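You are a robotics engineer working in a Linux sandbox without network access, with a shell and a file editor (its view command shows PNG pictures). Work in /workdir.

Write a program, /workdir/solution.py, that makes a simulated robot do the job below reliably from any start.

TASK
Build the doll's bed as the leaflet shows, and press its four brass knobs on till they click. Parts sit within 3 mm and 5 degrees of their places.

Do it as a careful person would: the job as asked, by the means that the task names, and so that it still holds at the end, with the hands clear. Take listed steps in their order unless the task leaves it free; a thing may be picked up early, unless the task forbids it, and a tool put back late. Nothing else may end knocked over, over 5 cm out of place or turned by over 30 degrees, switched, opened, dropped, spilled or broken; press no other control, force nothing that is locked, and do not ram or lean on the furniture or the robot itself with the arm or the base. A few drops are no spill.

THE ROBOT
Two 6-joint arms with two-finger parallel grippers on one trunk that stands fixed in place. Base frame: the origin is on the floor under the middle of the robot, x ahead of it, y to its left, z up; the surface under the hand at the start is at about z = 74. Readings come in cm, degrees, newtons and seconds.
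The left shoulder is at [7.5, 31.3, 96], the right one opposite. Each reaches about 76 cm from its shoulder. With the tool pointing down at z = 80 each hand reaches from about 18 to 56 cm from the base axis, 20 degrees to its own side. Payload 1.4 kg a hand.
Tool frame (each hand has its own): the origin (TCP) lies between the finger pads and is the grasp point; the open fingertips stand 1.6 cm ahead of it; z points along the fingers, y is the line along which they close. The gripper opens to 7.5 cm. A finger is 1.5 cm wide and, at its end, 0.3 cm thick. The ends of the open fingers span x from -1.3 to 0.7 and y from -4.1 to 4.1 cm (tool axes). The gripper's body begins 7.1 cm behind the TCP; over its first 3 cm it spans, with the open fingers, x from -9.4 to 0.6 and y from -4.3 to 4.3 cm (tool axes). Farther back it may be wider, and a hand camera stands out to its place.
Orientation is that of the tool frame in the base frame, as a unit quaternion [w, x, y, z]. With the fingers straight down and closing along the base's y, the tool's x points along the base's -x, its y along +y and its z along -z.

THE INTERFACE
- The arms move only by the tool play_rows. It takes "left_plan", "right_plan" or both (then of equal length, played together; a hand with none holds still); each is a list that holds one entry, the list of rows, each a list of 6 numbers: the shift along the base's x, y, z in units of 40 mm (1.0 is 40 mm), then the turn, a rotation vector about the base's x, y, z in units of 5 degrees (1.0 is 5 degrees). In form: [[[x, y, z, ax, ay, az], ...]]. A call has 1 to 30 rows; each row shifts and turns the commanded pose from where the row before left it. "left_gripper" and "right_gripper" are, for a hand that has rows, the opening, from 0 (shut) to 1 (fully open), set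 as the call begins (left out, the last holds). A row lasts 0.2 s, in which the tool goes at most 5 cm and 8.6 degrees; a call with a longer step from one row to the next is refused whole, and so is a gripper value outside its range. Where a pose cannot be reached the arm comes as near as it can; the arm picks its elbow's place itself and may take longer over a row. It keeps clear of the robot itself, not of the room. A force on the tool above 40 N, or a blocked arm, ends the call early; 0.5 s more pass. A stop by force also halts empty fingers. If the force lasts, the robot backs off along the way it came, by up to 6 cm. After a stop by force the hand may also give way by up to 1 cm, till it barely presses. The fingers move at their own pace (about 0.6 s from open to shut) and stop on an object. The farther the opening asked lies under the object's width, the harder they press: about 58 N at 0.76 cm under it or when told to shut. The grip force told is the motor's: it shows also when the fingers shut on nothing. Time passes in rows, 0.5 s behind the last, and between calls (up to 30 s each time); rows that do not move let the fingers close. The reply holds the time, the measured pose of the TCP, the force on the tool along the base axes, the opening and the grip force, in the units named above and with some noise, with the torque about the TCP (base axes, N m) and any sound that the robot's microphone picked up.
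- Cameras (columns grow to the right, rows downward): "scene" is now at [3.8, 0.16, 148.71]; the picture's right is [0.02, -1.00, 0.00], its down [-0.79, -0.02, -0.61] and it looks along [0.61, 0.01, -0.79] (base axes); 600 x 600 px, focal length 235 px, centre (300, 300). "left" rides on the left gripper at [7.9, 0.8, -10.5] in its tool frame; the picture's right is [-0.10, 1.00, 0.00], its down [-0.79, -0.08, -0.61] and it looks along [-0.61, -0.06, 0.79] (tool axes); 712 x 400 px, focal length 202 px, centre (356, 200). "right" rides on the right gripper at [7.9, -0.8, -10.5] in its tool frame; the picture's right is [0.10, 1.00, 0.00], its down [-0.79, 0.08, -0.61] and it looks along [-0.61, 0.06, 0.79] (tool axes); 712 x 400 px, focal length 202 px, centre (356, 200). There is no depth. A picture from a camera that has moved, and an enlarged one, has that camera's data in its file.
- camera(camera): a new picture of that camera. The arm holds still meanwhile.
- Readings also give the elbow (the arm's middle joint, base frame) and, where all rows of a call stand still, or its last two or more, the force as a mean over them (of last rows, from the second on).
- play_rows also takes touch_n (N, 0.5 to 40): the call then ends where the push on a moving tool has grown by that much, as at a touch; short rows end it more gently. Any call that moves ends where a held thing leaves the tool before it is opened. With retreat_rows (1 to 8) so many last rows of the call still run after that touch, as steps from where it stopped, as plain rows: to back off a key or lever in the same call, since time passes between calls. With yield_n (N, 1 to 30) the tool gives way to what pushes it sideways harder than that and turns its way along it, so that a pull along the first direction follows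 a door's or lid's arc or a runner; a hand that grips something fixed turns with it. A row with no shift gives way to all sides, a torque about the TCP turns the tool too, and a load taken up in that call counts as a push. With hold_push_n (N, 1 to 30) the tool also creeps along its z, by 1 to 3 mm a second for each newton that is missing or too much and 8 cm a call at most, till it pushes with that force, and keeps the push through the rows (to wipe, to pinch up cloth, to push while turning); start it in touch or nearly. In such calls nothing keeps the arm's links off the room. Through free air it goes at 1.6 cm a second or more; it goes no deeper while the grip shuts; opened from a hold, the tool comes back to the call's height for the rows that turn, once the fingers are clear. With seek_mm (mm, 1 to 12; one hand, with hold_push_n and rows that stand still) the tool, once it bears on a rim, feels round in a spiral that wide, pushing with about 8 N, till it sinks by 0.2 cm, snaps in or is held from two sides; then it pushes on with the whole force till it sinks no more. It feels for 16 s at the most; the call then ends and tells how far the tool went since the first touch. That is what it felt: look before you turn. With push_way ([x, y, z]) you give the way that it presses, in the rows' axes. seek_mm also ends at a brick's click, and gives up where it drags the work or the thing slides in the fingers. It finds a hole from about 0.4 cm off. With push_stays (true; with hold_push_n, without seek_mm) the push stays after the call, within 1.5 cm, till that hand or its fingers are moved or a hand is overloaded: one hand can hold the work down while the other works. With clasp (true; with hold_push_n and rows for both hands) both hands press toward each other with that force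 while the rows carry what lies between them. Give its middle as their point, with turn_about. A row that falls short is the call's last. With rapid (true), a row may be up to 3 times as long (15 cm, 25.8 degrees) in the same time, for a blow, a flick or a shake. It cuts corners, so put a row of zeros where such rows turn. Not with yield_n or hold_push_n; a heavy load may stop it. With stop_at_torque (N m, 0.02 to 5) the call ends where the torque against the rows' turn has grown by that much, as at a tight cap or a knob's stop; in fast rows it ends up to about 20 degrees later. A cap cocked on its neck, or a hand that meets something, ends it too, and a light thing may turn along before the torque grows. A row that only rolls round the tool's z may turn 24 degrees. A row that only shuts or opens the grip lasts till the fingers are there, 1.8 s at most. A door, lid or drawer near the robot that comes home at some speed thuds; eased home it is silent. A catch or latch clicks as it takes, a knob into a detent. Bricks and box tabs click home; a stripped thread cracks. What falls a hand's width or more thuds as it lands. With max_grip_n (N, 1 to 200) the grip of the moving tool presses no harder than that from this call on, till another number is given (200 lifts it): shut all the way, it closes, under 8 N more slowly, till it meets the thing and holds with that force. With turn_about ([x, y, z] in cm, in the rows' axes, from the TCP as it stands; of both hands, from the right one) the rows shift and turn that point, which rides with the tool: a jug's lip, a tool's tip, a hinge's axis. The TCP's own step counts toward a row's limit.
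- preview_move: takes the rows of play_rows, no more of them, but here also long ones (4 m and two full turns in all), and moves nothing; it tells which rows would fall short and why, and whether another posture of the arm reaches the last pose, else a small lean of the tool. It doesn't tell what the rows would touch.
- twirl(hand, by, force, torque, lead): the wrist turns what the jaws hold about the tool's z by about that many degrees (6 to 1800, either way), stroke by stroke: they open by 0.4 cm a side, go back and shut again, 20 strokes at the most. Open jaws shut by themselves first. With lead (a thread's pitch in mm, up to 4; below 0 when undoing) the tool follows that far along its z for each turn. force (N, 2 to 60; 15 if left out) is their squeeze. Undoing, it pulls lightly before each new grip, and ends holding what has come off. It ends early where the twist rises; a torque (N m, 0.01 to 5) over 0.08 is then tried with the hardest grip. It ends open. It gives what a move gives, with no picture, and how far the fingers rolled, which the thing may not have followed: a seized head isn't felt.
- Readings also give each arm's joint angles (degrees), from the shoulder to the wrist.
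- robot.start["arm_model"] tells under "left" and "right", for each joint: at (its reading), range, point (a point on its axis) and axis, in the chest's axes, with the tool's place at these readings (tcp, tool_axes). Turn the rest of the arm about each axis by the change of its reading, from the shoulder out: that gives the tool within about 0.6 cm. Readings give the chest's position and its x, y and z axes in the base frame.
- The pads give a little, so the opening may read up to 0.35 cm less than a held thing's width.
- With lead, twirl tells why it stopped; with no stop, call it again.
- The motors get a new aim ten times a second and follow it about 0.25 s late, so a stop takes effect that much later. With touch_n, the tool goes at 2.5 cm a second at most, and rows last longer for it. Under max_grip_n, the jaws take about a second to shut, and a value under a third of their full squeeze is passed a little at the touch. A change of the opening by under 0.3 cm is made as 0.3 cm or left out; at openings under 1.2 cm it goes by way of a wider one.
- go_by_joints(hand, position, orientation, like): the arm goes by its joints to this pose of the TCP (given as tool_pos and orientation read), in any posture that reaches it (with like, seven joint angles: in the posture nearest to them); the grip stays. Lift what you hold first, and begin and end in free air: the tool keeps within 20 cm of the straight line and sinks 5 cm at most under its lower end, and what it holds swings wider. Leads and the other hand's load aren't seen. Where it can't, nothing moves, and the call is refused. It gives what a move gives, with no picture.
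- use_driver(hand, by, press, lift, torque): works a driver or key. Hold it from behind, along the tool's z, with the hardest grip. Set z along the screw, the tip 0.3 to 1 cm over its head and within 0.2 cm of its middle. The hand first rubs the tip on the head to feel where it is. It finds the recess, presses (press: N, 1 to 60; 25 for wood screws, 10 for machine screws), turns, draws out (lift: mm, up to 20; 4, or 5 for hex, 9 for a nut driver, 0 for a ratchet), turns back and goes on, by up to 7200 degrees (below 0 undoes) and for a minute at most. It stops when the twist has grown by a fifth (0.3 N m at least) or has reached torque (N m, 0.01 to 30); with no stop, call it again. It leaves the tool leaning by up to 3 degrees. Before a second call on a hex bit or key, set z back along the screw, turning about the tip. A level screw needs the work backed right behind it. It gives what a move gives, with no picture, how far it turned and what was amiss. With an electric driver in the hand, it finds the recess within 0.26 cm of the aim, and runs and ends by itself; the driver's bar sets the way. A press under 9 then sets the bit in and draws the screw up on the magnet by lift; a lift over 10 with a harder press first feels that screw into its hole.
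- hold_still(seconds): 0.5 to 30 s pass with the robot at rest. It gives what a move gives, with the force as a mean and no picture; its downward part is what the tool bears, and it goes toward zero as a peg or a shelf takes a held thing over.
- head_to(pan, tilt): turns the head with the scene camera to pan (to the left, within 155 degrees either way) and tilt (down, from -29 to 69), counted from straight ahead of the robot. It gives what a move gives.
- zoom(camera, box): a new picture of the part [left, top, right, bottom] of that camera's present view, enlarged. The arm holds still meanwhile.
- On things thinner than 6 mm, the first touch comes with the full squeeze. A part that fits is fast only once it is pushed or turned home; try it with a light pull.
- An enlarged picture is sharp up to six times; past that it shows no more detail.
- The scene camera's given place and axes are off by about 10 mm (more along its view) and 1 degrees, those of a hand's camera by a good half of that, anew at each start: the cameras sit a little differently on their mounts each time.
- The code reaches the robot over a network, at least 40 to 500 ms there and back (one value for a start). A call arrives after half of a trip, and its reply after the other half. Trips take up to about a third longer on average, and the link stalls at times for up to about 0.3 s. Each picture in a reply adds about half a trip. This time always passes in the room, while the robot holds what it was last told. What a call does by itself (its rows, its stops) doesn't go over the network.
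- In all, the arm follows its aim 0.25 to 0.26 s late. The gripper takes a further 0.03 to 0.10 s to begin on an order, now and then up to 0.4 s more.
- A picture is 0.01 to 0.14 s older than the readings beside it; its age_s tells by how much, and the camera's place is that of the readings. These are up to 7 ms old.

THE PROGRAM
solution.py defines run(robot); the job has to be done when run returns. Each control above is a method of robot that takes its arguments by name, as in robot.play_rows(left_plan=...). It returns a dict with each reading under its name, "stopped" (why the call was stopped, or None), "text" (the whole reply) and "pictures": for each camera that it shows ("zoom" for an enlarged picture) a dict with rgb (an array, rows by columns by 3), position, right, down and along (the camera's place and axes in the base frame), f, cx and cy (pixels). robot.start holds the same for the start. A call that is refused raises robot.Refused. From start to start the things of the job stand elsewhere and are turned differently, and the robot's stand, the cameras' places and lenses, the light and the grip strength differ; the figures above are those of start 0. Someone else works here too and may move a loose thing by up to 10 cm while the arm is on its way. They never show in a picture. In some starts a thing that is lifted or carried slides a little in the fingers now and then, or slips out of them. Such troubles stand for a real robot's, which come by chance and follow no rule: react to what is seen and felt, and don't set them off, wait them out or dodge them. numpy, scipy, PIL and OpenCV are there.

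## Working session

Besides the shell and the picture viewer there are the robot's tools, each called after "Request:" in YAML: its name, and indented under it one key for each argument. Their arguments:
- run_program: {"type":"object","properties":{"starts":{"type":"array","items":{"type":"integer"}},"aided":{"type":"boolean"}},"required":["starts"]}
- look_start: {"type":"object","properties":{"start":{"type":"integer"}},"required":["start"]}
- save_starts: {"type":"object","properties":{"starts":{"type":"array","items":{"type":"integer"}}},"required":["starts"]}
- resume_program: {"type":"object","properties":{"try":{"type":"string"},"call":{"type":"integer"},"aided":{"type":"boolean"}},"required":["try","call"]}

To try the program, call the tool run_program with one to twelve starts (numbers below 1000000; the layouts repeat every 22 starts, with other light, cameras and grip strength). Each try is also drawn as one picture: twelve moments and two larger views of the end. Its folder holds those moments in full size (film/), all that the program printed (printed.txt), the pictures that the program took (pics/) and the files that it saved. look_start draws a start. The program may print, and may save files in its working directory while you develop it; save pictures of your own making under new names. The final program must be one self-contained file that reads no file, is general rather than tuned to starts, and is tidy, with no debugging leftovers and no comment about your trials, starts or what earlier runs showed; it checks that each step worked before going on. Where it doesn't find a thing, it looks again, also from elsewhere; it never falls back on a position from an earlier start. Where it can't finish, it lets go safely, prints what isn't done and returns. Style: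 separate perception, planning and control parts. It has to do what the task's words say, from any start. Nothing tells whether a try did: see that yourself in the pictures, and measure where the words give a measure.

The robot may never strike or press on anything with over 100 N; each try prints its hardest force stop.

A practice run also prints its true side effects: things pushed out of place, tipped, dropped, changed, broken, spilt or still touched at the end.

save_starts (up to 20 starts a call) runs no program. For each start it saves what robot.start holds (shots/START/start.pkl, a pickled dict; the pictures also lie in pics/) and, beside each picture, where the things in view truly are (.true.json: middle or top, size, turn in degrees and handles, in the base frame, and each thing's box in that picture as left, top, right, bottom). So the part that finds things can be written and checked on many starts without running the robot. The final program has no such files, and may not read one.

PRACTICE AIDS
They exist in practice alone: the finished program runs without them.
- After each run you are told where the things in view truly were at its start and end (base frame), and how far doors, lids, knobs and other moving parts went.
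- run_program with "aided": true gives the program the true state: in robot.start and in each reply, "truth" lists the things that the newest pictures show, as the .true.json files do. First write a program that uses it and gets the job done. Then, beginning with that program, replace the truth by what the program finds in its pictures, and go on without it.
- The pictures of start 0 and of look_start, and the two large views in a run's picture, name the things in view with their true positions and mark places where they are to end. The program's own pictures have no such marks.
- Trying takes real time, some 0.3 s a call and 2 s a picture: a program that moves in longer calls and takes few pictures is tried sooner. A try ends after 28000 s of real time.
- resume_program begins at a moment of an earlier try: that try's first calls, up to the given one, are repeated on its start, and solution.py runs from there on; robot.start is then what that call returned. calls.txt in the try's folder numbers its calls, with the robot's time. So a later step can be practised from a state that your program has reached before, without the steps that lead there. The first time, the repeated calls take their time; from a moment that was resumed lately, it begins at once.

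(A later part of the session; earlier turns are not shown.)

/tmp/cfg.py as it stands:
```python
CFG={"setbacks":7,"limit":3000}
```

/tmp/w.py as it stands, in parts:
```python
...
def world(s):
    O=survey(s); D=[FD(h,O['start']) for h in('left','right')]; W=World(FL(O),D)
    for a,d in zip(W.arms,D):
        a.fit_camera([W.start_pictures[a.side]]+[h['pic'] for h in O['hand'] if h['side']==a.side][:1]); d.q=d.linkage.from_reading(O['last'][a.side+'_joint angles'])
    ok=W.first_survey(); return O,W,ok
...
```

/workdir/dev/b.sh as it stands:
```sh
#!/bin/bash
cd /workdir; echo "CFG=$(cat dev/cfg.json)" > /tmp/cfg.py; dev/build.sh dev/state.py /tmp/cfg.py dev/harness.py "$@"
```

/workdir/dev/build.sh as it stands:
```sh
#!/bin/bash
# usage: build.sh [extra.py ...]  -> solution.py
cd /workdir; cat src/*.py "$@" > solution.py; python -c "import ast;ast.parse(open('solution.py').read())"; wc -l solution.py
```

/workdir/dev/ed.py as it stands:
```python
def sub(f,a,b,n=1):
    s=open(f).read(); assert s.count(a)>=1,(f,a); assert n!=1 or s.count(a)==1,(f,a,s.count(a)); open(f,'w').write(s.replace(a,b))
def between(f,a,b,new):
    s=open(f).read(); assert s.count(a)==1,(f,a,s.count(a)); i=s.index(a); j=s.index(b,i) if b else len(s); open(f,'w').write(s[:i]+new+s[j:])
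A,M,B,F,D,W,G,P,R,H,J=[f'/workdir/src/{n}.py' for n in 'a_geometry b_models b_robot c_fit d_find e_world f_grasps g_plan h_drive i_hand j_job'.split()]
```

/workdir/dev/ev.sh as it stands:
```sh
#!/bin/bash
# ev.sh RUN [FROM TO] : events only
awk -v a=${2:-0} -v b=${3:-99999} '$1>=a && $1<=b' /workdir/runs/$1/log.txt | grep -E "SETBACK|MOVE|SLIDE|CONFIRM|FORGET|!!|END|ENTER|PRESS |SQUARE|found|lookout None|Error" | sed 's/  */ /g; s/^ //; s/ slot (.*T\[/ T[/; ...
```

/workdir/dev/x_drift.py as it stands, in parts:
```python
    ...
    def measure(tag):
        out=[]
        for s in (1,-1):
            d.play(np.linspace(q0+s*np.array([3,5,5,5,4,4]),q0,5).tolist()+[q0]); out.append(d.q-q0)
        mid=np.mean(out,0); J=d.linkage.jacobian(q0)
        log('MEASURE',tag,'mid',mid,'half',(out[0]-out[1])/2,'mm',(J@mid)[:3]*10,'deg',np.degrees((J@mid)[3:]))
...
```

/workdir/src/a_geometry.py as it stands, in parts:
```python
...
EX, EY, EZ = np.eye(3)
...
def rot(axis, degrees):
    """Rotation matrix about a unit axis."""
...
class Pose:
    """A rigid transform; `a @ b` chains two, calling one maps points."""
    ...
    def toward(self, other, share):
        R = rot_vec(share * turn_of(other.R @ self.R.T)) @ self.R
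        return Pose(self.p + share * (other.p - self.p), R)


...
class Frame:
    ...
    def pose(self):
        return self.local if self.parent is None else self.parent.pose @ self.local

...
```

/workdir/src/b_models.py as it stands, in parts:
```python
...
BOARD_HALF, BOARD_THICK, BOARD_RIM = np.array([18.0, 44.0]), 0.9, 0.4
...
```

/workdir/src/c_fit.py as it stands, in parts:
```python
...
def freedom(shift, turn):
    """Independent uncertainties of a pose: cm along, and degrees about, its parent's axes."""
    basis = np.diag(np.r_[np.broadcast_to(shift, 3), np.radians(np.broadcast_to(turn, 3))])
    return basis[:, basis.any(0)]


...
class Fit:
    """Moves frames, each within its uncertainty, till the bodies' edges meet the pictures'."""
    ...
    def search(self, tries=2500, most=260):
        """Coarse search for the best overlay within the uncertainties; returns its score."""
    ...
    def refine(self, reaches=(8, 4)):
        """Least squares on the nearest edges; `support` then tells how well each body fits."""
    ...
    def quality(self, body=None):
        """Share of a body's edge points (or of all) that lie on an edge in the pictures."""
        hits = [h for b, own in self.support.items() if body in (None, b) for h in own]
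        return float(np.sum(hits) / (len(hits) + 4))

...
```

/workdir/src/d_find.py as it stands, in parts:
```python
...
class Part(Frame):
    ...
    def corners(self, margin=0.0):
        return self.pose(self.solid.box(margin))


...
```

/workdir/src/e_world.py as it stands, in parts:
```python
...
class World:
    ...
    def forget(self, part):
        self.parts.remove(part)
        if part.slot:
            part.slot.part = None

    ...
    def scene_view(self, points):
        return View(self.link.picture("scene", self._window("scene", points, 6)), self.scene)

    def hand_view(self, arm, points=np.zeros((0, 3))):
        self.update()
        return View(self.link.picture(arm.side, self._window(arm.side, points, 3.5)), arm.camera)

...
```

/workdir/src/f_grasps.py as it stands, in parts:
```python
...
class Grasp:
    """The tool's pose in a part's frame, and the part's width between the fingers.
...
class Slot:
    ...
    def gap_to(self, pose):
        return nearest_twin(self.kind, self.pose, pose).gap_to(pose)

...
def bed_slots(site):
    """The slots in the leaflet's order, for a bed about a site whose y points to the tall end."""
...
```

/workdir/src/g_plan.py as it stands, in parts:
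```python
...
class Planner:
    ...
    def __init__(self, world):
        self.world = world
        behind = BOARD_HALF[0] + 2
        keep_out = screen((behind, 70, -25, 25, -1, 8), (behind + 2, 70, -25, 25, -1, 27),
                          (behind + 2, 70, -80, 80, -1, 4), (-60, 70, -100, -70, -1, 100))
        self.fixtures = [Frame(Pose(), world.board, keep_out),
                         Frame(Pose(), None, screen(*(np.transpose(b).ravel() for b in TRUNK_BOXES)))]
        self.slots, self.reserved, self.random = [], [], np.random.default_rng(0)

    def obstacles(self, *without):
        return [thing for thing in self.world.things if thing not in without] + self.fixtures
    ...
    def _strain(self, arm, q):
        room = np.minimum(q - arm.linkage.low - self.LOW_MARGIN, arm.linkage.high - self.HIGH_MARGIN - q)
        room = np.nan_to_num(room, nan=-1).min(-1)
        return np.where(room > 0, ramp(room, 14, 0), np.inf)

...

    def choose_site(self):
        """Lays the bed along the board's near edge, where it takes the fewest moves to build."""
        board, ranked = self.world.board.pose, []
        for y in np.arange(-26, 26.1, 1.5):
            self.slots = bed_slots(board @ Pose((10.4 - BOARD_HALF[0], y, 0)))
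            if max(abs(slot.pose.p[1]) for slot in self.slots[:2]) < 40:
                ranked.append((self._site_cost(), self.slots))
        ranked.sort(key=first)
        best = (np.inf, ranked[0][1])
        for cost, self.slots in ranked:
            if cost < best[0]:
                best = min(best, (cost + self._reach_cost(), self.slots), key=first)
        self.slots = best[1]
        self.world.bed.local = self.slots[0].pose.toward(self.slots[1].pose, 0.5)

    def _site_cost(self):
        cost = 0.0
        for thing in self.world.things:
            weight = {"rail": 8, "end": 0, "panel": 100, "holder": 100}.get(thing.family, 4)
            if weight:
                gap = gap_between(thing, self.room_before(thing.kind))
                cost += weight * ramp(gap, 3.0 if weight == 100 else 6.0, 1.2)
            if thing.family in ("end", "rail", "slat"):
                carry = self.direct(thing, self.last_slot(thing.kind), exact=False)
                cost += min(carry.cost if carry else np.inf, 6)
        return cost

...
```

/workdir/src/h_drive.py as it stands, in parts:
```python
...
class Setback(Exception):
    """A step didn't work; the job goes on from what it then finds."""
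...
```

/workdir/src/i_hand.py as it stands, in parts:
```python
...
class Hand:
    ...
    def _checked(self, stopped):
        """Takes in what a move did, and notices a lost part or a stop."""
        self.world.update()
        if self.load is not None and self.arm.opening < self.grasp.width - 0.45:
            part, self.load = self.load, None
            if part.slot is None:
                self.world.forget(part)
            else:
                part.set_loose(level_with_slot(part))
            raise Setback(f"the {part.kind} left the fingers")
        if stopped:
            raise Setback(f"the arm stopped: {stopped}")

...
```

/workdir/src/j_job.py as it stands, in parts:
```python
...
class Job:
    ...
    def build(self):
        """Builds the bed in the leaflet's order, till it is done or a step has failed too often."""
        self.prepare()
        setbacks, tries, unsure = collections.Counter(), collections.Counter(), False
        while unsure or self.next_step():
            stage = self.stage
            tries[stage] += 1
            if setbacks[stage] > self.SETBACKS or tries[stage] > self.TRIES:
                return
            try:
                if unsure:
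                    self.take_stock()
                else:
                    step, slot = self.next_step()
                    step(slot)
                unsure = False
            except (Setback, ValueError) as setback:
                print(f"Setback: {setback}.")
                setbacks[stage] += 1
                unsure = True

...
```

```bash
cd /workdir; cat src/e_world.py
```

```text
# ======================================================================================
# Perception: the model of the world, kept up to date by looks
# ======================================================================================

class ArmModel:
    """Where one arm, its fingers and its camera truly stand."""

    def __init__(self, drive, picture):
        self.drive, self.side, self.linkage = drive, drive.side, drive.linkage
        self.calibration = Calibration(self.linkage)
        self.tool = Frame(self.linkage.pose(drive.q))
        self.camera = Frame(self.tool.pose.inv @ camera_pose(picture), self.tool)
        self.fingers = {s: Frame(Pose(), self.tool, solid) for s, solid in FINGER_SOLIDS.items()}
        self.links = {k: Frame(Pose(), None, solid) for k, solid in LINK_SCREENS.items()}
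        self.bodies = [*self.fingers.values(), *self.links.values(),
                       *(Frame(Pose(), self.fingers[s], solid) for s, solid in FINGER_FEET.items()),
                       Frame(Pose(), self.tool, PALM), Frame(Pose(), self.tool, CAMERA_MOUNT)]
        self.update()

    def update(self):
        self.q, self.opening = self.drive.q, self.drive.reading("width")
        places, axes = self.calibration.chain(self.q)
        self.tool.local = Pose(places[-1], axes[-1])
        for k, link in self.links.items():
            link.local = Pose(places[k], axes[k])
        for side, finger in self.fingers.items():
            finger.local = Pose((0, side * self.opening / 2, 0))

    def fit_camera(self, pictures):
        """Finds how the camera sits on the hand from the open fingers in its pictures."""
        views = [View(picture, self.camera) for picture in pictures]
        fit = Fit(views, self.fingers.values(), {self.camera: freedom(0.6, 0.4)}, spacing=5)
        fit.search()
        fit.refine((5, 3, 2))


class World:
    """The board, the parts, the arms and the cameras. Places count from the board as first seen."""

    BOARD_LEVEL = 74.9
    WORK_AREA = box(-25, 23, -56, 62, -1, 5)
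    BED_ROOM = box(-10, 10, -16, 16, 0, 14)
    POOR, FAIR = 0.35, 0.68

    def __init__(self, link, drives):
        self.link = link
        self.start_pictures = link.readings["pictures"]
        self.arms = [ArmModel(drive, self.start_pictures[drive.side]) for drive in drives]
        self.scene = Frame(camera_pose(self.start_pictures["scene"]))
        cameras = {"scene": self.scene, **{arm.side: arm.camera for arm in self.arms}}
        self.wide = {name: View(self.start_pictures[name], camera) for name, camera in cameras.items()}
        self.board = Frame(Pose(), None, SOLIDS["board"])
        self.bed = Frame(Pose())
        self.parts, self.holder, self.felt = [], None, {}

    def update(self):
        for arm in self.arms:
            arm.update()

    @property
    def things(self):
        return self.parts + [self.holder] * (self.holder is not None)

    @property
    def screens(self):
        return [body for arm in self.arms for body in arm.bodies]

    def loose(self, kind=None):
        return [part for part in self.parts if part.slot is None and kind in (None, part.kind)]

    def missing(self, kind):
        return COUNTS[kind] - sum(part.kind == kind for part in self.parts)

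    def held(self, body):
        return any(body.rides_on(arm.tool) for arm in self.arms)

    def forget(self, part):
        self.parts.remove(part)
        if part.slot:
            part.slot.part = None

    # ---- pictures ---------------------------------------------------------------------

    def _window(self, name, points, most):
        """The part of a camera's picture that holds these points; None where it is most of it."""
        wide = self.wide[name]
        points = points[wide.shows(points, -60)]
        if not len(points):
            return None
        pixels = np.clip(wide.project(points)[0], 0, wide.size)
        half = max(np.max(np.ptp(pixels, axis=0) / wide.size), 1 / most) * wide.size / 2
        middle = np.clip((pixels.min(0) + pixels.max(0)) / 2, half, wide.size - half)
        return np.r_[middle - half, middle + half] if half[0] < 0.4 * wide.size[0] else None

    def scene_view(self, points):
        return View(self.link.picture("scene", self._window("scene", points, 6)), self.scene)

    def hand_view(self, arm, points=np.zeros((0, 3))):
        self.update()
        return View(self.link.picture(arm.side, self._window(arm.side, points, 3.5)), arm.camera)

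    def overview(self, wide):
        """The whole work area, put together from enlargements of the scene camera."""
        strips = [self.board.pose(box(-25, 23, y, y + 43, -1, 5)) for y in (-57, -19, 19)]
        return mosaic([wide] + [self.link.picture("scene", self._window("scene", strip, 6)) for strip in strips],
                      self.scene)

    # ---- finding ----------------------------------------------------------------------

    def first_survey(self):
        """Finds the board, fits the scene camera to it, and finds the parts."""
        wide = self.link.picture("scene")
        green = green_view(wide, self.scene)
        self.board.local = guess_board(green, self.BOARD_LEVEL)
        free = {self.board: on_table(1.5, 1.5), self.scene: freedom((0, 0, 1.2), 1.0)}
        fit = Fit([green], [Frame(Pose(), self.board, SOLIDS["felt"])], free)
        fit.search()
        fit.refine((4, 3))
        view = self.overview(wide)
        if Fit([view], [self.board], free).refine((8, 5, 3)).quality() < 0.5:
            return False
        self.find_missing(view)
        for end in self.loose("tall end"):
            end.local = nearest_twin(end.kind, end.pose, self.board.pose)
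        free = {thing: thing.doubt for thing in self.things}
        Fit([view], self.things + [self.board], {**free, self.scene: freedom(0.3, 0.2)}, self.screens).refine()
        return True

    def survey(self):
        """Checks everything in an overview, and looks for the parts that aren't where they were."""
        view = self.overview(self.link.picture("scene"))
        self._follow_board(view)
        for end in [part for part in self.parts if part.slot and part.family == "end"]:
            self._follow_end(end, view)
        for part in self._strays(self.fit([view], {self.bed: on_table(0.1, 0.3)}), 10):
            self.forget(part)
        self.find_missing(view, every_way=True)

    def _follow_board(self, view):
        """If the board has slid, so has what lies on it."""
        self.update()
        before = self.board.pose
        fit = Fit([view], [self.board], {self.board: on_table(0.5, 0.7)}, self.things + self.screens)
        fit.search()
        if fit.refine().quality() < 0.5 or max(before.gap_to(self.board.pose)) < 0.2:
            fit.undo()
        for frame in self.things + [self.bed]:
            if frame.parent is None and floor_at(self.board, *frame.pose.p[:2]) == self.BOARD_LEVEL:
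                frame.local = self.board.pose @ before.inv @ frame.local

    def _follow_end(self, end, view):
        """Looks for an end of the bed ever farther from where it stood; if it is gone, forgets it."""
        bodies, screens = [part for part in self.parts if part.rides_on(end)], self.things + self.screens
        as_known = Fit([view], bodies, {end: end.doubt}, screens).refine()
        as_known.undo()
        if as_known.seen(end) < 40 or as_known.quality(end) > 0.7:
            return
        for shift, turn in ((0.4, 1.5), (1.5, 5), (4, 12)):
            fit = Fit([view], bodies, {end: on_table(shift, turn)}, screens)
            fit.search()
            if fit.refine().quality(end) > 0.7:
                return
            fit.undo()
        if as_known.quality(end) < 0.3:
            self.forget(end)

    def _strays(self, fit, points):
        """The loose parts that should show in a fit's views but don't."""
        return [part for part in self.loose()
                if part.parent is None and fit.seen(part) >= points and fit.quality(part) < self.POOR]

    def _finder(self, view):
        if view.camera not in self.felt:
            self.felt[view.camera] = felt_colour(view, self.board)
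        return Finder(view, self.board, self.things + self.screens, self.felt[view.camera])

    def find_missing(self, view, every_way=False):
        """Looks through one view for the parts whose places aren't known."""
        self.update()
        finder = self._finder(view)
        if not any(map(self.missing, COUNTS)) and self.holder:
            return
        low, high = self.WORK_AREA[0], self.WORK_AREA[-1]
        places = self.board.pose(np.mgrid[low[0]:high[0]:0.55, low[1]:high[1]:0.55, 0:1].reshape(3, -1).T)
        places = places[view.shows(places, -20)][:, :2]
        for usual in (True, False) if every_way else (True,):
            for kind in filter(self.missing, COUNTS):
                rolls = ROLLS[family(kind)][:1] if usual else ROLLS[family(kind)][1:2]
                if usual or kind != "knob":
                    self.parts += finder.find(kind, self.missing(kind), places, rolls)
        panels = [part.pose for part in self.loose() if part.family == "panel" and part.pose.tilt < 20]
        if self.holder is None and len(panels) == 2:
            middle = (panels[0].p + panels[1].p) / 2
            self.holder = Part("holder", flat_pose(*middle[:2], self.board.pose.p[2], panels[0].yaw))

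    # ---- tracking ---------------------------------------------------------------------

    def _overlay(self, views, things, free, arms, suspects, leeway=1):
        """Searches for each hand, then for each suspect, and refines all together."""
        free = {**free, **{arm.tool: arm.calibration.doubt(arm.q) * leeway for arm in arms}}
        fit = Fit(views, things + [self.board], free, self.things + self.screens)
        for arm in arms:
            fit.search_for(arm.tool, [body for body in fit.bodies if not self.held(body)],
                           [view for view in views if view.camera is arm.camera])
        starts = [fit.x.copy()]
        for frame in suspects:
            fit.search_for(frame, [thing for thing in things if thing.rides_on(frame)])
            starts.append(fit.x.copy())
        return fit.refine_best(starts, (7, 4, 3))

    def fit(self, views, suspects=None):
        """Fits the model to new views, and teaches the arms' calibrations by it.

        `suspects` are frames that may be off by more than usual. The bed keeps its shape
        unless it is one of them, and a loose thing keeps its place unless it fits well.
        """
        self.update()
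        suspects = suspects or {}
        for part in self.parts:
            if part.slot and part.family != "end" and not self.held(part):
                part.place(nearest_twin(part.kind, part.slot.pose, part.pose), part.parent)
        arms = [arm for arm in self.arms if any(view.camera is arm.camera for view in views)]
        things = [thing for thing in self.things if thing in suspects or not self.held(thing) and any(
            view.shows(thing.pose(thing.solid.balls[:, :3])).any() for view in views)]
        free = {thing: thing.doubt for thing in things if thing.slot is None or self.bed in suspects}
        free.update({self.bed: on_table(0.1, 0.3), self.scene: freedom(0.06, 0.04), **suspects})
        scene, fit = self.scene.local, self._overlay(views, things, free, arms, suspects)
        if arms and fit.quality() < self.FAIR:
            found = fit.x
            fit.undo()
            wider = self._overlay(views, things, free, arms, suspects, leeway=3)
            if wider.quality() > max(fit.quality() + 0.08, 0.55):
                fit = wider
            else:
                fit.set(found)
        if fit.quality() < self.POOR:
            fit.undo()
        else:
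            for arm in arms:
                arm.calibration.learn(arm.q, arm.tool.pose, fit.spread(arm.tool))
        for thing in things:
            if thing.slot is None and thing not in suspects and fit.quality(thing) < self.FAIR:
                thing.local = fit.start[thing]
        self.scene.local = scene
        self.update()
        return fit

    def look(self, arm, suspects=None):
        """Fits the model to a hand's picture, and has a survey settle what doesn't fit."""
        view = self.hand_view(arm)
        if self._strays(self.fit([view], suspects), 30):
            self.survey()
        return view

    def study(self, arm, focus, suspects=None):
        """Looks closely at points of the bed: from the hand, the head, and the other hand if it keeps watch."""
        views = [self.hand_view(arm), self.scene_view(np.vstack([focus, self.bed.pose(self.BED_ROOM)]))]
        for other in self.arms:
            about = (focus[:, None] + box(-1, 1, -1, 1, -1, 1) * (2 if other is arm else 5)).reshape(-1, 3)
            if (self._window(arm.side, about, 3.5) is not None if other is arm
                    else self.wide[other.side].shows(focus, 20).all()):
                views.append(self.hand_view(other, about))
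        return self.fit(views, {self.bed: on_table(0.2, 0.6), **(suspects or {})})

    def inspect(self, part, arm):
        """Looks from a hand how a loose part lies; returns whether it is still there."""
        about = part.corners(2.5)
        self.parts.remove(part)
        views = [self.hand_view(arm)]
        self.fit(views)
        views += [self.hand_view(arm, about)] if part.kind == "knob" else []
        finder = self._finder(views[-1])
        as_known, afresh = finder.weigh(part.kind, part.pose), finder.identify(part.kind, part.pose)
        merit, pose = afresh if afresh[0] > as_known[0] + 0.04 * (part.kind != "knob") else as_known
        if merit < 0.5:
            self.find_missing(views[0])
            return False
        part.local, tilting = pose, on_edge(part.kind, pose, self.board)
        views += [self.scene_view(about)] if tilting else []
        Fit(views, [part], {part: looseness(part.kind, pose, tilting)}, self.things + self.screens, 5).refine((7, 4, 3))
        part.set_loose(part.pose)
        self.parts.append(part)
        return True

    def slippage(self, part, fit):
        """Where a held bar fits badly, looks for it all along its length; returns how far off it was."""
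        if fit.quality(part) > 0.77:
            return 0.0
        views, found, rivals = fit.views + [self.scene_view(part.corners(6))], part.local, []
        for along in np.arange(-7, 8) * 0.12 * part.solid.high[0]:
            part.local = found @ Pose(EX * along)
            rival = Fit(views, [part], {part: part.doubt * (2 if along else 0.2)}, self.things + self.screens)
            rival.search(tries=900)
            rivals.append((rival.refine().quality() + 0.06 * (along == 0) - 0.004 * abs(along), part.local))
        part.local = max(rivals, key=first)[1]
        return found.gap_to(part.local)[0]

    def confirm(self, part, slot, arm):
        """Looks whether a part that was let go sits in its slot; if so, it joins the bed."""
        on_end = part.family in ("panel", "knob")
        part.place(part.pose, slot.supports[0].part if on_end else self.bed)
        part.slot = slot.part = None
        tilt = 6 if part.kind == "knob" else np.degrees(0.7 / part.solid.radius)
        leeway = on_table(0.3, 2) if part.family == "end" else freedom((0.15, 0.15, 0.5), (tilt, tilt, tilt / 3))
        dragged = {support.part: on_table(0.15, 1) for support in slot.supports if part.kind == "rail"}
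        fit = self.study(arm, part.corners(), {part: leeway, **dragged})
        quality, stances = fit.quality(part), slot.stances(part.pose)
        if len(stances) > 1 or not slot.holds(part.pose) and part.family != "end":
            rivals = []
            for pose in [part.pose] + stances:
                part.place(pose, part.parent)
                rival = Fit(fit.views, [part], {part: leeway * 0.15}, self.things + self.screens).refine((4, 3))
                rivals.append((rival.quality() + 0.08 * (pose in stances), part.local))
            quality, part.local = max(rivals, key=first)
        if quality < 0.6 or not slot.holds(part.pose):
            part.set_loose(part.pose)
            return False
        part.place(nearest_twin(part.kind, part.pose, slot.pose), part.parent)
        part.slot, slot.part = slot, part
        part.doubt = on_table(0.1, 0.35) if part.family == "end" else freedom(0.06, np.degrees(0.05 / part.solid.radius))
        return True
```

```bash
cd /workdir; head -30 src/a_geometry.py; python - <<'E'
import sys; sys.path.insert(0,'dev')
from ed import *
between(P,'    def choose_site(self):','    def _site_cost(self):','''    def choose_site(self):
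        """Lays the bed along the board's near edge, where it takes the fewest moves and leaves some reach to spare."""
        sites = [bed_slots(self.world.board.pose @ Pose((10.4 - BOARD_HALF[0], y, 0))) for y in np.arange(-27.5, 28, 1.5)]

        @functools.cache
        def cost(measure, k):
            self.slots = sites[k]
            return measure()

        ranked = sorted((cost(self._site_cost, k), k) for k in range(1, len(sites) - 1)
                        if max(abs(slot.pose.p[1]) for slot in sites[k][:2]) < 40)
        best = (np.inf, ranked[0][1])
        for moves, k in ranked:
            if moves < best[0] and moves + cost(self._reach_cost, k) < best[0]:
                reach = [cost(self._reach_cost, near) for near in (k, k - 1, k + 1)]
                best = min(best, (moves + 0.7 * reach[0] + 0.3 * max(reach), k))
        self.slots = sites[best[1]]
        self.world.bed.local = self.slots[0].pose.toward(self.slots[1].pose, 0.5)

''')
sub(P,'''        room = np.minimum(q - arm.linkage.low - self.LOW_MARGIN, arm.linkage.high - self.HIGH_MARGIN - q)
''','''        room = np.minimum(q - arm.linkage.low - self.caution * self.LOW_MARGIN,
                          arm.linkage.high - self.caution * self.HIGH_MARGIN - q)
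''')
sub(P,'''        self.slots, self.reserved, self.random = [], [], np.random.default_rng(0)
''','''        self.slots, self.reserved, self.random = [], [], np.random.default_rng(0)
        self.caution = 1.0  # the share of the joints' margins that plans keep
''')
sub(J,'''                return
            try:
                if unsure:''','''                return
            self.planner.caution = 1.0 if setbacks[stage] < 3 else 0.5
            try:
                if unsure:''')
between(H,'''        if self.load is not None and self.arm.opening < self.grasp.width - 0.45:''','''            if part.slot is None:
                self.world.forget(part)''','''        if self.load is not None and self.arm.opening < max(self.grasp.width - 0.45, 0.2):
            part = self.load
            if self.arm.opening > 0.3:
                self.grasp = Grasp(self.grasp.local, self.arm.opening + 0.05, 0)
                self.world.find_in_hand(part, self.arm)
                raise Setback(f"the {part.kind} shifted in the fingers")
            self.load = None
''')
sub(W,'''    def confirm(self, part, slot, arm):''','''    def find_in_hand(self, part, arm):
        """Looks how a part that has shifted in the fingers is held now."""
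        views, before, rivals = [self.hand_view(arm), self.scene_view(part.corners(6))], part.local, []
        for leeway in (2, 4, 8):
            part.local = before
            rival = Fit(views, [part], {part: freedom(0.3, 3) * leeway}, self.things + self.screens)
            rival.search(tries=3000)
            rivals.append((rival.refine().quality() - 0.01 * leeway, part.local))
        part.local = max(rivals, key=first)[1]

    def confirm(self, part, slot, arm):''')
E
grep -n "def search" -A32 src/c_fit.py; grep -n "def freedom" -A12 src/*.py; bash dev/ev.sh 042_start112 | head -40
```

```text
"""Builds the doll's bed: two ends, two rails, five slats, two heart panels, four knobs.

Lengths are in cm and angles in degrees unless a name says otherwise.
Sections: geometry, models, perception, planning, control, the job.
"""
import collections
import contextlib
import itertools

import cv2
import numpy as np
from scipy import ndimage, optimize, sparse
from scipy.spatial import ConvexHull
from scipy.spatial.transform import Rotation

cv2.setNumThreads(1)

# ======================================================================================
# Geometry
# ======================================================================================

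EX, EY, EZ = np.eye(3)


def unit(v):
    v = np.asarray(v, float)
    return v / np.maximum(np.linalg.norm(v, axis=-1, keepdims=True), 1e-12)


def norm(v):
184:    def search_for(self, frame, bodies, views=None):
185-        """Coarse search for one of the frames alone, by some of the bodies."""
186-        frame.local = self.start[frame]
187-        alone = Fit(views or self.views, bodies, {frame: self.free[frame]}, self.screens, self.spacing)
188-        alone.search(tries=300 * len(alone.x))
189-        self.x[self.slots[frame]] = alone.x
190-
191-    def undo(self):
192-        self.set(np.zeros_like(self.x))
193-
194-    def outlines(self, spacing):
195-        centres = np.array([s.pose(s.solid.centre) for s in self.screens])
196-        radii = np.array([s.solid.radius + s.solid.veil for s in self.screens])
197-        found = []
198-        for view in self.views:
199-            rays = centres - view.camera.pose.p
200-            away = np.linalg.norm(rays, axis=1)
201-            spread = np.where(away > radii, np.arcsin(np.minimum(radii / away, 1)), np.pi)
202-            frame = unit(view.rays([(0, 0), view.size / 2, view.size]))
203-            field = np.arccos(frame @ frame[1] - 1e-9).max()
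204-            for i, body in enumerate(self.bodies):
205-                if np.arccos(unit(rays[i]) @ frame[1] * 0.999999) < field + spread[i]:
206-                    apart = np.arccos(unit(rays) @ unit(rays[i]) * 0.999999)
207-                    before = (apart < spread + spread[i]) & (away - radii < away[i] + radii[i])
208-                    others = view.outside(self.screens[k] for k in np.flatnonzero(before))
209-                    found.append(Outline(view, body, others, spacing))
210-        return [outline for outline in found if len(outline.points) > 2]
211-
212:    def search(self, tries=2500, most=260):
213-        """Coarse search for the best overlay within the uncertainties; returns its score."""
214-        random = np.random.default_rng(0)
215-        outlines = self.outlines(self.spacing)
216-        if not outlines:
217-            return 0.0
218-        sets = []
219-        for outline in outlines:
220-            pixels, normals, _ = outline.image()
221-            pick = random.permutation(len(pixels))[:max(25, most // len(outlines))]
222-            angle = np.arctan2(normals[pick, 1], normals[pick, 0])
223-            bins = np.round(angle / np.pi * View.BINS).astype(int) % View.BINS
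224-            sets.append((outline.view, pixels[pick], bins, outline.motion(self.free)[pick]))
225-        count = sum(len(pixels) for _, pixels, _, _ in sets)
226-        spread = sum(np.einsum("nka,nla->kl", m, m) for *_, m in sets) / count
227-        power, axes = np.linalg.eigh(spread)
228-        reach = np.sqrt(np.maximum(power, 1e-9))
229-        blur = max(1.5, reach.max() / 3.5)
230-        steps = (random.normal(size=(tries, len(reach))) * 1.2 * reach / np.hypot(reach, blur)) @ axes.T
231-        while True:
232-            score = -0.004 * np.sum((self.x + steps) ** 2, 1)
233-            for view, pixels, bins, motion in sets:
234-                own = np.sqrt(np.mean(np.sum(motion ** 2, (1, 2))) / reach.dot(reach))
235-                shrink = int(2 ** np.clip(np.round(np.log2(blur * own / 1.3 + 1e-9)), 0, 4))
236-                maps = view.edge_map(shrink)
237-                spots = [np.clip((pixels[:, a] + steps @ motion[..., a].T + 0.5) / shrink + 1,
238-                                 0, maps.shape[2 - a] - 1).astype(np.int32) for a in (0, 1)]
239-                score = score + maps[bins, spots[1], spots[0]].sum(1) / count
240-            order = np.argsort(-score)
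241-            if blur <= 1.5:
242-                self.set(self.x + steps[order[0]])
243-                return float(score[order[0]])
244-            wander = np.minimum(1.0 * blur / reach, 0.8)
src/c_fit.py:152:def freedom(shift, turn):
src/c_fit.py-153-    """Independent uncertainties of a pose: cm along, and degrees about, its parent's axes."""
src/c_fit.py-154-    basis = np.diag(np.r_[np.broadcast_to(shift, 3), np.radians(np.broadcast_to(turn, 3))])
src/c_fit.py-155-    return basis[:, basis.any(0)]
src/c_fit.py-156-
src/c_fit.py-157-
src/c_fit.py-158-def on_table(shift, turn):
src/c_fit.py-159-    return freedom((shift, shift, 0), (0, 0, turn))
src/c_fit.py-160-
src/c_fit.py-161-
src/c_fit.py-162-class Fit:
src/c_fit.py-163-    """Moves frames, each within its uncertainty, till the bodies' edges meet the pictures'."""
src/c_fit.py-164-
8 found ['tall end(61.9,10.4 y-179.0)', 'short end(61.7,-20.1 y96.3)', 'tall panel(55.2,-39.1,75.5 y1.0)', 'short panel(55.1,
17 MOVE knob (38.4,-10.0,76.0 y-105.1 t91.6) -> park (39.6,-29.9,76.2 y32.8 t90.0) right cost 3.3 lean 2
30 MOVE knob (41.2,-14.9,76.0 y-5.2 t85.4) -> park (39.8,-39.8,76.2 y158.9 t90.0) right cost 3.4 lean 25
44 MOVE knob (41.9,10.4,76.0 y15.6 t90.9) -> park (47.6,-26.7,76.2 y20.2 t90.0) right cost 4.7 lean 16
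56 MOVE knob (51.6,-1.5,76.0 y-143.3 t92.3) -> park (41.9,-44.9,76.2 y-60.4 t90.0) right cost 5.1 lean 17
70 MOVE tall end (61.9,10.5 y1.0) -> tall end (47.2,9.6 y1.0) left cost 2.1 lean 30
99 CONFIRM True tall end (47.0,9.5 y0.9) slot (47.2,9.6 y1.0) 
99 MOVE short end (61.7,-20.2 y96.3) -> short end (47.4,-17.4 y0.9) right cost 2.2 lean 30
106 FORGET short end (61.2,-20.1,79.3 y-83.4 t0.9)
106 SETBACK the short end left the fingers
130 SETBACK no short end was within reach
147 SETBACK no short end was within reach
167 SETBACK no short end was within reach
191 SETBACK no short end was within reach
208 SETBACK no short end was within reach
228 SETBACK no short end was within reach
248 SETBACK no short end was within reach
249 END undone ["the short end isn't in", "the far rail isn't in"]
```

```bash
cd /workdir; sed -i 's/^import itertools/import functools\nimport itertools/' src/a_geometry.py; echo '{"setbacks":7,"limit":3000,"stage":3,"resume":["042_start112",99]}' > dev/cfg.json; bash dev/b.sh; python -c "import ast;ast.parse(open('solution.py').read())"; sed -n 98,110p runs/042_start112/calls.txt | cut -c1-200; cat dev/dryall.sh; (bash dev/dryall.sh > /tmp/dryall.txt 2>&1 &)
```

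```text
3384 solution.py
98 193.6 s zoom
99 193.9 s zoom
100 199.5 s play_rows
101 200.5 s go_by_joints
102 206.0 s play_rows
103 206.3 s camera
104 209.0 s play_rows
105 210.5 s play_rows
106 212.7 s play_rows
107 217.4 s play_rows
108 217.6 s camera
109 218.0 s zoom
110 218.3 s zoom
cd /workdir; (python dev/dry.py 0 1 2 3 4 5 6 7 8 9 > /tmp/o1 2>&1 &  python dev/dry.py 10 11 12 13 14 15 16 17 18 19 > /tmp/o2 2>&1; wait); cat /tmp/o1 /tmp/o2
```

Request:
resume_program:
  try: "042_start112"
  call: 99

```text
start 112: the program ran to its end; ended at 357 s after 103 calls; force stops 0; side effects: none; picture: runs/043_start112/film.png
truly, at the start (base frame, cm): short bed end middle [60.2, -22.0, 81.5], turned 5.0 degrees; side rail middle [52.5, 15.5, 76.4], turned 0.0 degrees; side rail middle [52.5, 20.2, 76.4], turned 0.0 degrees; bed slat middle [39.5, 31.0, 75.6], turned -90.0 degrees; bed slat middle [48.2, 40.8, 74.7], turned 176.0 degrees; bed slat middle [49.9, 31.0, 75.6], turned -90.0 degrees; bed slat middle [55.1, 31.0, 75.6], turned -90.0 degrees; bed slat middle [68.2, 34.7, 75.6], turned -23.0 degrees; tall heart panel middle [53.5, -41.0, 81.0], turned -90.0 degrees; short heart panel middle [53.5, -36.0, 78.5], turned -90.0 degrees; bed knob middle [41.0, 9.0, 76.0], turned 104.0 degrees; bed knob middle [39.9, -16.2, 76.0], turned 84.0 degrees; bed knob middle [50.9, -3.3, 76.0], turned -44.0 degrees; bed knob middle [37.9, -12.0, 76.0], turned -18.0 degrees; green felt board middle [54.0, -5.0, 74.4], turned -90.0 degrees; tall bed end middle [61.0, 8.5, 83.5], turned -90.0 degrees
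truly, at the end (base frame, cm): short bed end middle [46.0, -19.0, 81.5], turned 90.0 degrees; side rail middle [52.5, 15.5, 76.4], turned 0.0 degrees; side rail middle [51.9, -5.5, 80.9], turned 90.0 degrees; bed slat middle [39.5, 31.0, 75.6], turned -90.0 degrees; bed slat middle [48.2, 40.8, 74.7], turned 176.0 degrees; bed slat middle [49.9, 31.0, 75.6], turned -90.0 degrees; bed slat middle [55.1, 31.0, 75.6], turned -90.0 degrees; bed slat middle [68.2, 34.7, 75.6], turned -23.0 degrees; tall heart panel middle [53.5, -41.0, 81.0], turned -90.0 degrees; short heart panel middle [53.5, -36.0, 78.5], turned -90.0 degrees; bed knob middle [40.1, -46.1, 76.0], turned 73.0 degrees; green felt board middle [54.0, -5.0, 74.4], turned -90.0 degrees; tall bed end middle [46.1, 8.0, 83.5], turned -90.0 degrees; doll bed leaflet middle [86.9, -3.1, 87.3], turned -90.0 degrees; panel holder middle [53.5, -38.5, 76.3], turned -90.0 degrees
stopped calls 202 pics 56 real 453 cpu 26
```

```bash
cd /workdir; cat dev/b.sh; cat > dev/x_shift.py <<'E'

_take0 = Hand.take
_done = []
def _take1(self, carry):
    ok = _take0(self, carry)
    if ok and len(_done) < 2:
        _done.append(1)
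        part = self.load
        true = part.local
        self.grasp = Grasp(self.grasp.local, self.grasp.width + 0.7, 0)
        part.local = Pose((0.8, 0, 0.8), rot(EY, 10 if len(_done) == 1 else -12)) @ part.local
        print("perturbed", true.gap_to(part.local))
        try:
            self._checked(None)
        finally:
            print("refound", true.gap_to(part.local))
    return ok
Hand.take = _take1
E
bash dev/b.sh dev/x_shift.py; cat /tmp/dryall.txt | cut -c1-220
```

```text
#!/bin/bash
cd /workdir; echo "CFG=$(cat dev/cfg.json)" > /tmp/cfg.py; dev/build.sh dev/state.py /tmp/cfg.py dev/harness.py "$@"
3402 solution.py
0 n15 y-5 4s ckR4 ckR3 ckR5 eL1 eR2 _L4 rR1/1 rL2/0 sL1 sL3 sL2 sL1 _L5 sL1 pR1 pR0 kR1/1 kR1/0 kR1/0 _R4 kR1/0 = 21 14s
1 n15 y-6 5s ckR4 ckR5 eL2 eR1 _L5 rR2/1 rL3/0 sL1 _L5 sR2 sL1 sL2 sL9~ pR2 pR1 kR1/5 kR2/1 kR1/0 kR2/0 = 19 15s
2 n15 y-6 5s ckR4 ckR3 ckR4 ckR4 eL2 eR2 _L5 rR2/1 rL3/0 sL1 _L5 sR2 sL1 sL2 sL3 pR2 pR1 kR1/5 kR1/1 kR1/0 kR1/0 = 21 14s
3 n15 y-2 3s csL4 csL6 ckR6 ckR4 eL2 eR3 _L5 rR2/1 rL2/0 sL1 sL2 sL1 sL2 sL6~ pR2 pR1 kR4/3 kR2/1 kR1/0 kR1/0 = 20 13s
4 n15 y-12 4s csR4 ckR5 eL2 eR1 rR2/0 rL3/0 sR1 _L3 sR1 sL1 sL3 sL2 pR1 pR0 kR1/3 kR1/0 kR4/0 _R5 kR1/0 = 19 15s
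5 n15 y6 4s csL5 ckR4 ckL5 eL1 eL2 rL2/1 rL1/0 sL1 sL1 sL1 sL1 sL2 ckL5 pR3 pR1 kL1/0 kR1/1 kL2/0 kL1/0 = 19 13s
6 n15 y2 3s csL6 ckR6 ckR4 eL1 eR2 rL2/1 rL6~/0 sL1 sL1 sL1 sL1 sL1 pR2 pR0 kR1/1 kR1/0 kR3/0 _R6 kR1/0 = 19 11s
7 n15 y-6 5s csR4 ckL8 ckL5 eL1 eR1 rR1/0 rL2/0 sL1 sR1 sL1 sL1 sL6~ pR1 pR0 kL1/2 kL1/0 kR4/0 kR1/0 = 18 14s
8 n14 y2 3s crR4 csR4 csR6 csL7 csL13~ eR3 eR1 rR2/1 rR1/0 sR2 sR1 sL2 sR2 sL9~ pR3 pR1 kR2/1 kR1/1 kR2/0 = 19 18s
9 n15 y0 4s csL5 ckR7~ ckR4 eL2 eR1 _L5 rR2/1 rL2/0 sL1 sL2 sL1 sL1 sL2 pR2 pR1 kR3/2 kR1/2 kR3/0 _R5 kR1/0 = 20 14s
10 n15 y-12 4s ceR4 ckR4 ckR7 eL2 eR1 rR2/0 rL3/0 sL1 _L3 sR1 sL1 _L4 sR1 sL5~ pR1 pR0 kR1/3 kR1/0 _R5 kR1/0 _R6 kR1/0 = 22 17s
11 n15 y0 4s ckL6 ckL4 ckR4 ckR5 eL1 eR3 rL3/1 rL1/0 sL1 sL1 sL1 sL1 sL6~ pR2 pR0 kL1/1 kR1/0 kL1/0 kR1/0 = 19 15s
12 n15 y-8 5s csL5 ckR9~ ckR6 ckL5 eL2 eR1 _L5 rR1/1 rL4/0 sL1 _L5 sR2 sL1 sL2 sL6 pR2 pR0 kL1/5 kR1/1 kR1/0 _R3 kR1/0 = 22 14s
13 n15 y-12 3s csR3 ckR4 ckR6 ckL5 eL2 eR1 rR2/0 rL3/0 sL1 sR0 sL1 sL3 sL5~ pR1 pR0 kR1/3 _R3 kR1/0 kL1/0 _R4 kR0/0 = 21 14s
14 n15 y2 4s csL4 ckR5 ckR5 eL2 eR2 _L5 rR2/2 rL2/0 sL1 sL1 sL1 sL1 sL2 pR3 pR1 kR1/2 kR1/2 _R4 kR1/0 _R4 kR1/0 = 21 14s
15 n15 y4 5s crR5 csL6 csL8 csL11~ eL2 eR1 rR2/1 rR1/0 sL0 sR0 sL0 sL1 sL1 pR3 pR0 kR2/1 kR1/1 kR3/0 kR1/0 = 19 15s
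16 n14 y-16 2s ckR3 ckR3 ckR4 eR2 eR1 rR1/0 rR1/0 sL1 sR2 sL1 _L4 sR1 sL6~ pR1 pR1 kR1/3 kR1/0 _R4 kR1/0 = 19 10s
17 n15 y-2 5s ckR4 ckR3 eL2 eR2 _L5 rR2/1 rL2/0 sL1 sL2 sL1 sL1 sL2 pR2 pR0 kR1/3 kR1/1 kR2/0 kR2/0 = 18 12s
18 n15 y2 5s csL6 ckR3 ckR5 eL2 eR2 _L5 rR2/2 rL2/0 sL1 sL1 sL1 sL1 sL6~ pR3 pR1 kR4/2 kR1/2 kR2/0 _R5 kR1/0 = 20 14s
19 n15 y0 4s ckR4 ckR4 ckL5 eL2 eR2 _L5 rR2/1 _L5 rL1/0 sL1 sL2 sL1 sL2 sL4 pR2 pR1 kL1/2 kR1/2 kR3/0 _R5 kR1/0 = 21 13s
```

Request:
resume_program:
  try: "042_start112"
  call: 99

```text
start 112: the program ran to its end; ended at 410 s after 132 calls; force stops 0; side effects: none; picture: runs/044_start112/film.png
truly, at the start (base frame, cm): short bed end middle [60.2, -22.0, 81.5], turned 5.0 degrees; side rail middle [52.5, 15.5, 76.4], turned 0.0 degrees; side rail middle [52.5, 20.2, 76.4], turned 0.0 degrees; bed slat middle [39.5, 31.0, 75.6], turned -90.0 degrees; bed slat middle [48.2, 40.8, 74.7], turned 176.0 degrees; bed slat middle [49.9, 31.0, 75.6], turned -90.0 degrees; bed slat middle [55.1, 31.0, 75.6], turned -90.0 degrees; bed slat middle [68.2, 34.7, 75.6], turned -23.0 degrees; tall heart panel middle [53.5, -41.0, 81.0], turned -90.0 degrees; short heart panel middle [53.5, -36.0, 78.5], turned -90.0 degrees; bed knob middle [41.0, 9.0, 76.0], turned 104.0 degrees; bed knob middle [39.9, -16.2, 76.0], turned 84.0 degrees; bed knob middle [50.9, -3.3, 76.0], turned -44.0 degrees; bed knob middle [37.9, -12.0, 76.0], turned -18.0 degrees; green felt board middle [54.0, -5.0, 74.4], turned -90.0 degrees; tall bed end middle [61.0, 8.5, 83.5], turned -90.0 degrees
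truly, at the end (base frame, cm): short bed end middle [46.0, -18.9, 81.5], turned 90.0 degrees; side rail middle [52.5, 15.5, 76.4], turned 0.0 degrees; side rail middle [51.8, -5.5, 80.9], turned 90.0 degrees; bed slat middle [39.5, 31.0, 75.6], turned -90.0 degrees; bed slat middle [48.2, 40.8, 74.7], turned 176.0 degrees; bed slat middle [49.9, 31.0, 75.6], turned -90.0 degrees; bed slat middle [55.1, 31.0, 75.6], turned -90.0 degrees; bed slat middle [68.2, 34.7, 75.6], turned -23.0 degrees; tall heart panel middle [53.5, -41.0, 81.0], turned -90.0 degrees; short heart panel middle [53.5, -36.0, 78.5], turned -90.0 degrees; bed knob middle [40.1, -46.1, 76.0], turned 73.0 degrees; green felt board middle [54.0, -5.0, 74.4], turned -90.0 degrees; tall bed end middle [46.1, 8.0, 83.5], turned -90.0 degrees; doll bed leaflet middle [86.9, -3.1, 87.3], turned -90.0 degrees; panel holder middle [53.5, -38.5, 76.3], turned -90.0 degrees
stopped calls 231 pics 64 real 338 cpu 28
```

```bash
cd /workdir; cat runs/044_start112/printed.txt | head -20; bash dev/ev.sh 044_start112 | head; echo '{"setbacks":7,"limit":3000}' > dev/cfg.json; bash dev/b.sh
```

```text
stopped calls 231 pics 64 real 338 cpu 28
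99 MOVE short end (61.7,-20.2 y96.3) -> short end (47.4,-17.4 y0.9) right cost 2.2 lean 30
107 SETBACK the short end shifted in the fingers
117 MOVE short end (48.4,-12.3 y-3.5) -> short end (47.4,-17.3 y0.8) right cost 1.2 lean 0
125 SETBACK the short end shifted in the fingers
139 MOVE short end (45.6,-7.2 y66.5) -> short end (47.4,-17.3 y0.8) right cost 1.3 lean 0
172 CONFIRM True short end (47.5,-17.1 y0.5) slot (47.3,-17.2 y0.7) 
172 MOVE rail (53.1,21.8 y0.8) -> park (49.0,-1.7,75.1 y13.0) left cost 4.8 lean 15
186 MOVE rail (49.0,-1.7 y13.0) -> far rail (53.0,-3.6,79.3 y91.1) right cost 1.5 lean 15
T 231 CONFIRM True far rail (52.9,-3.6,79.3 y90.8 t0.1) slot (52.9,-3.5,79.3 y90.7) [-0.0 -0.0 0.0 -0.1 0.0 0.0] 
231 END stopped
3384 solution.py
```

```bash
cd /workdir; grep -a "perturbed\|refound" runs/044_start112/log.txt; cp -r src bak/src_045
```

```text
(no output)
```

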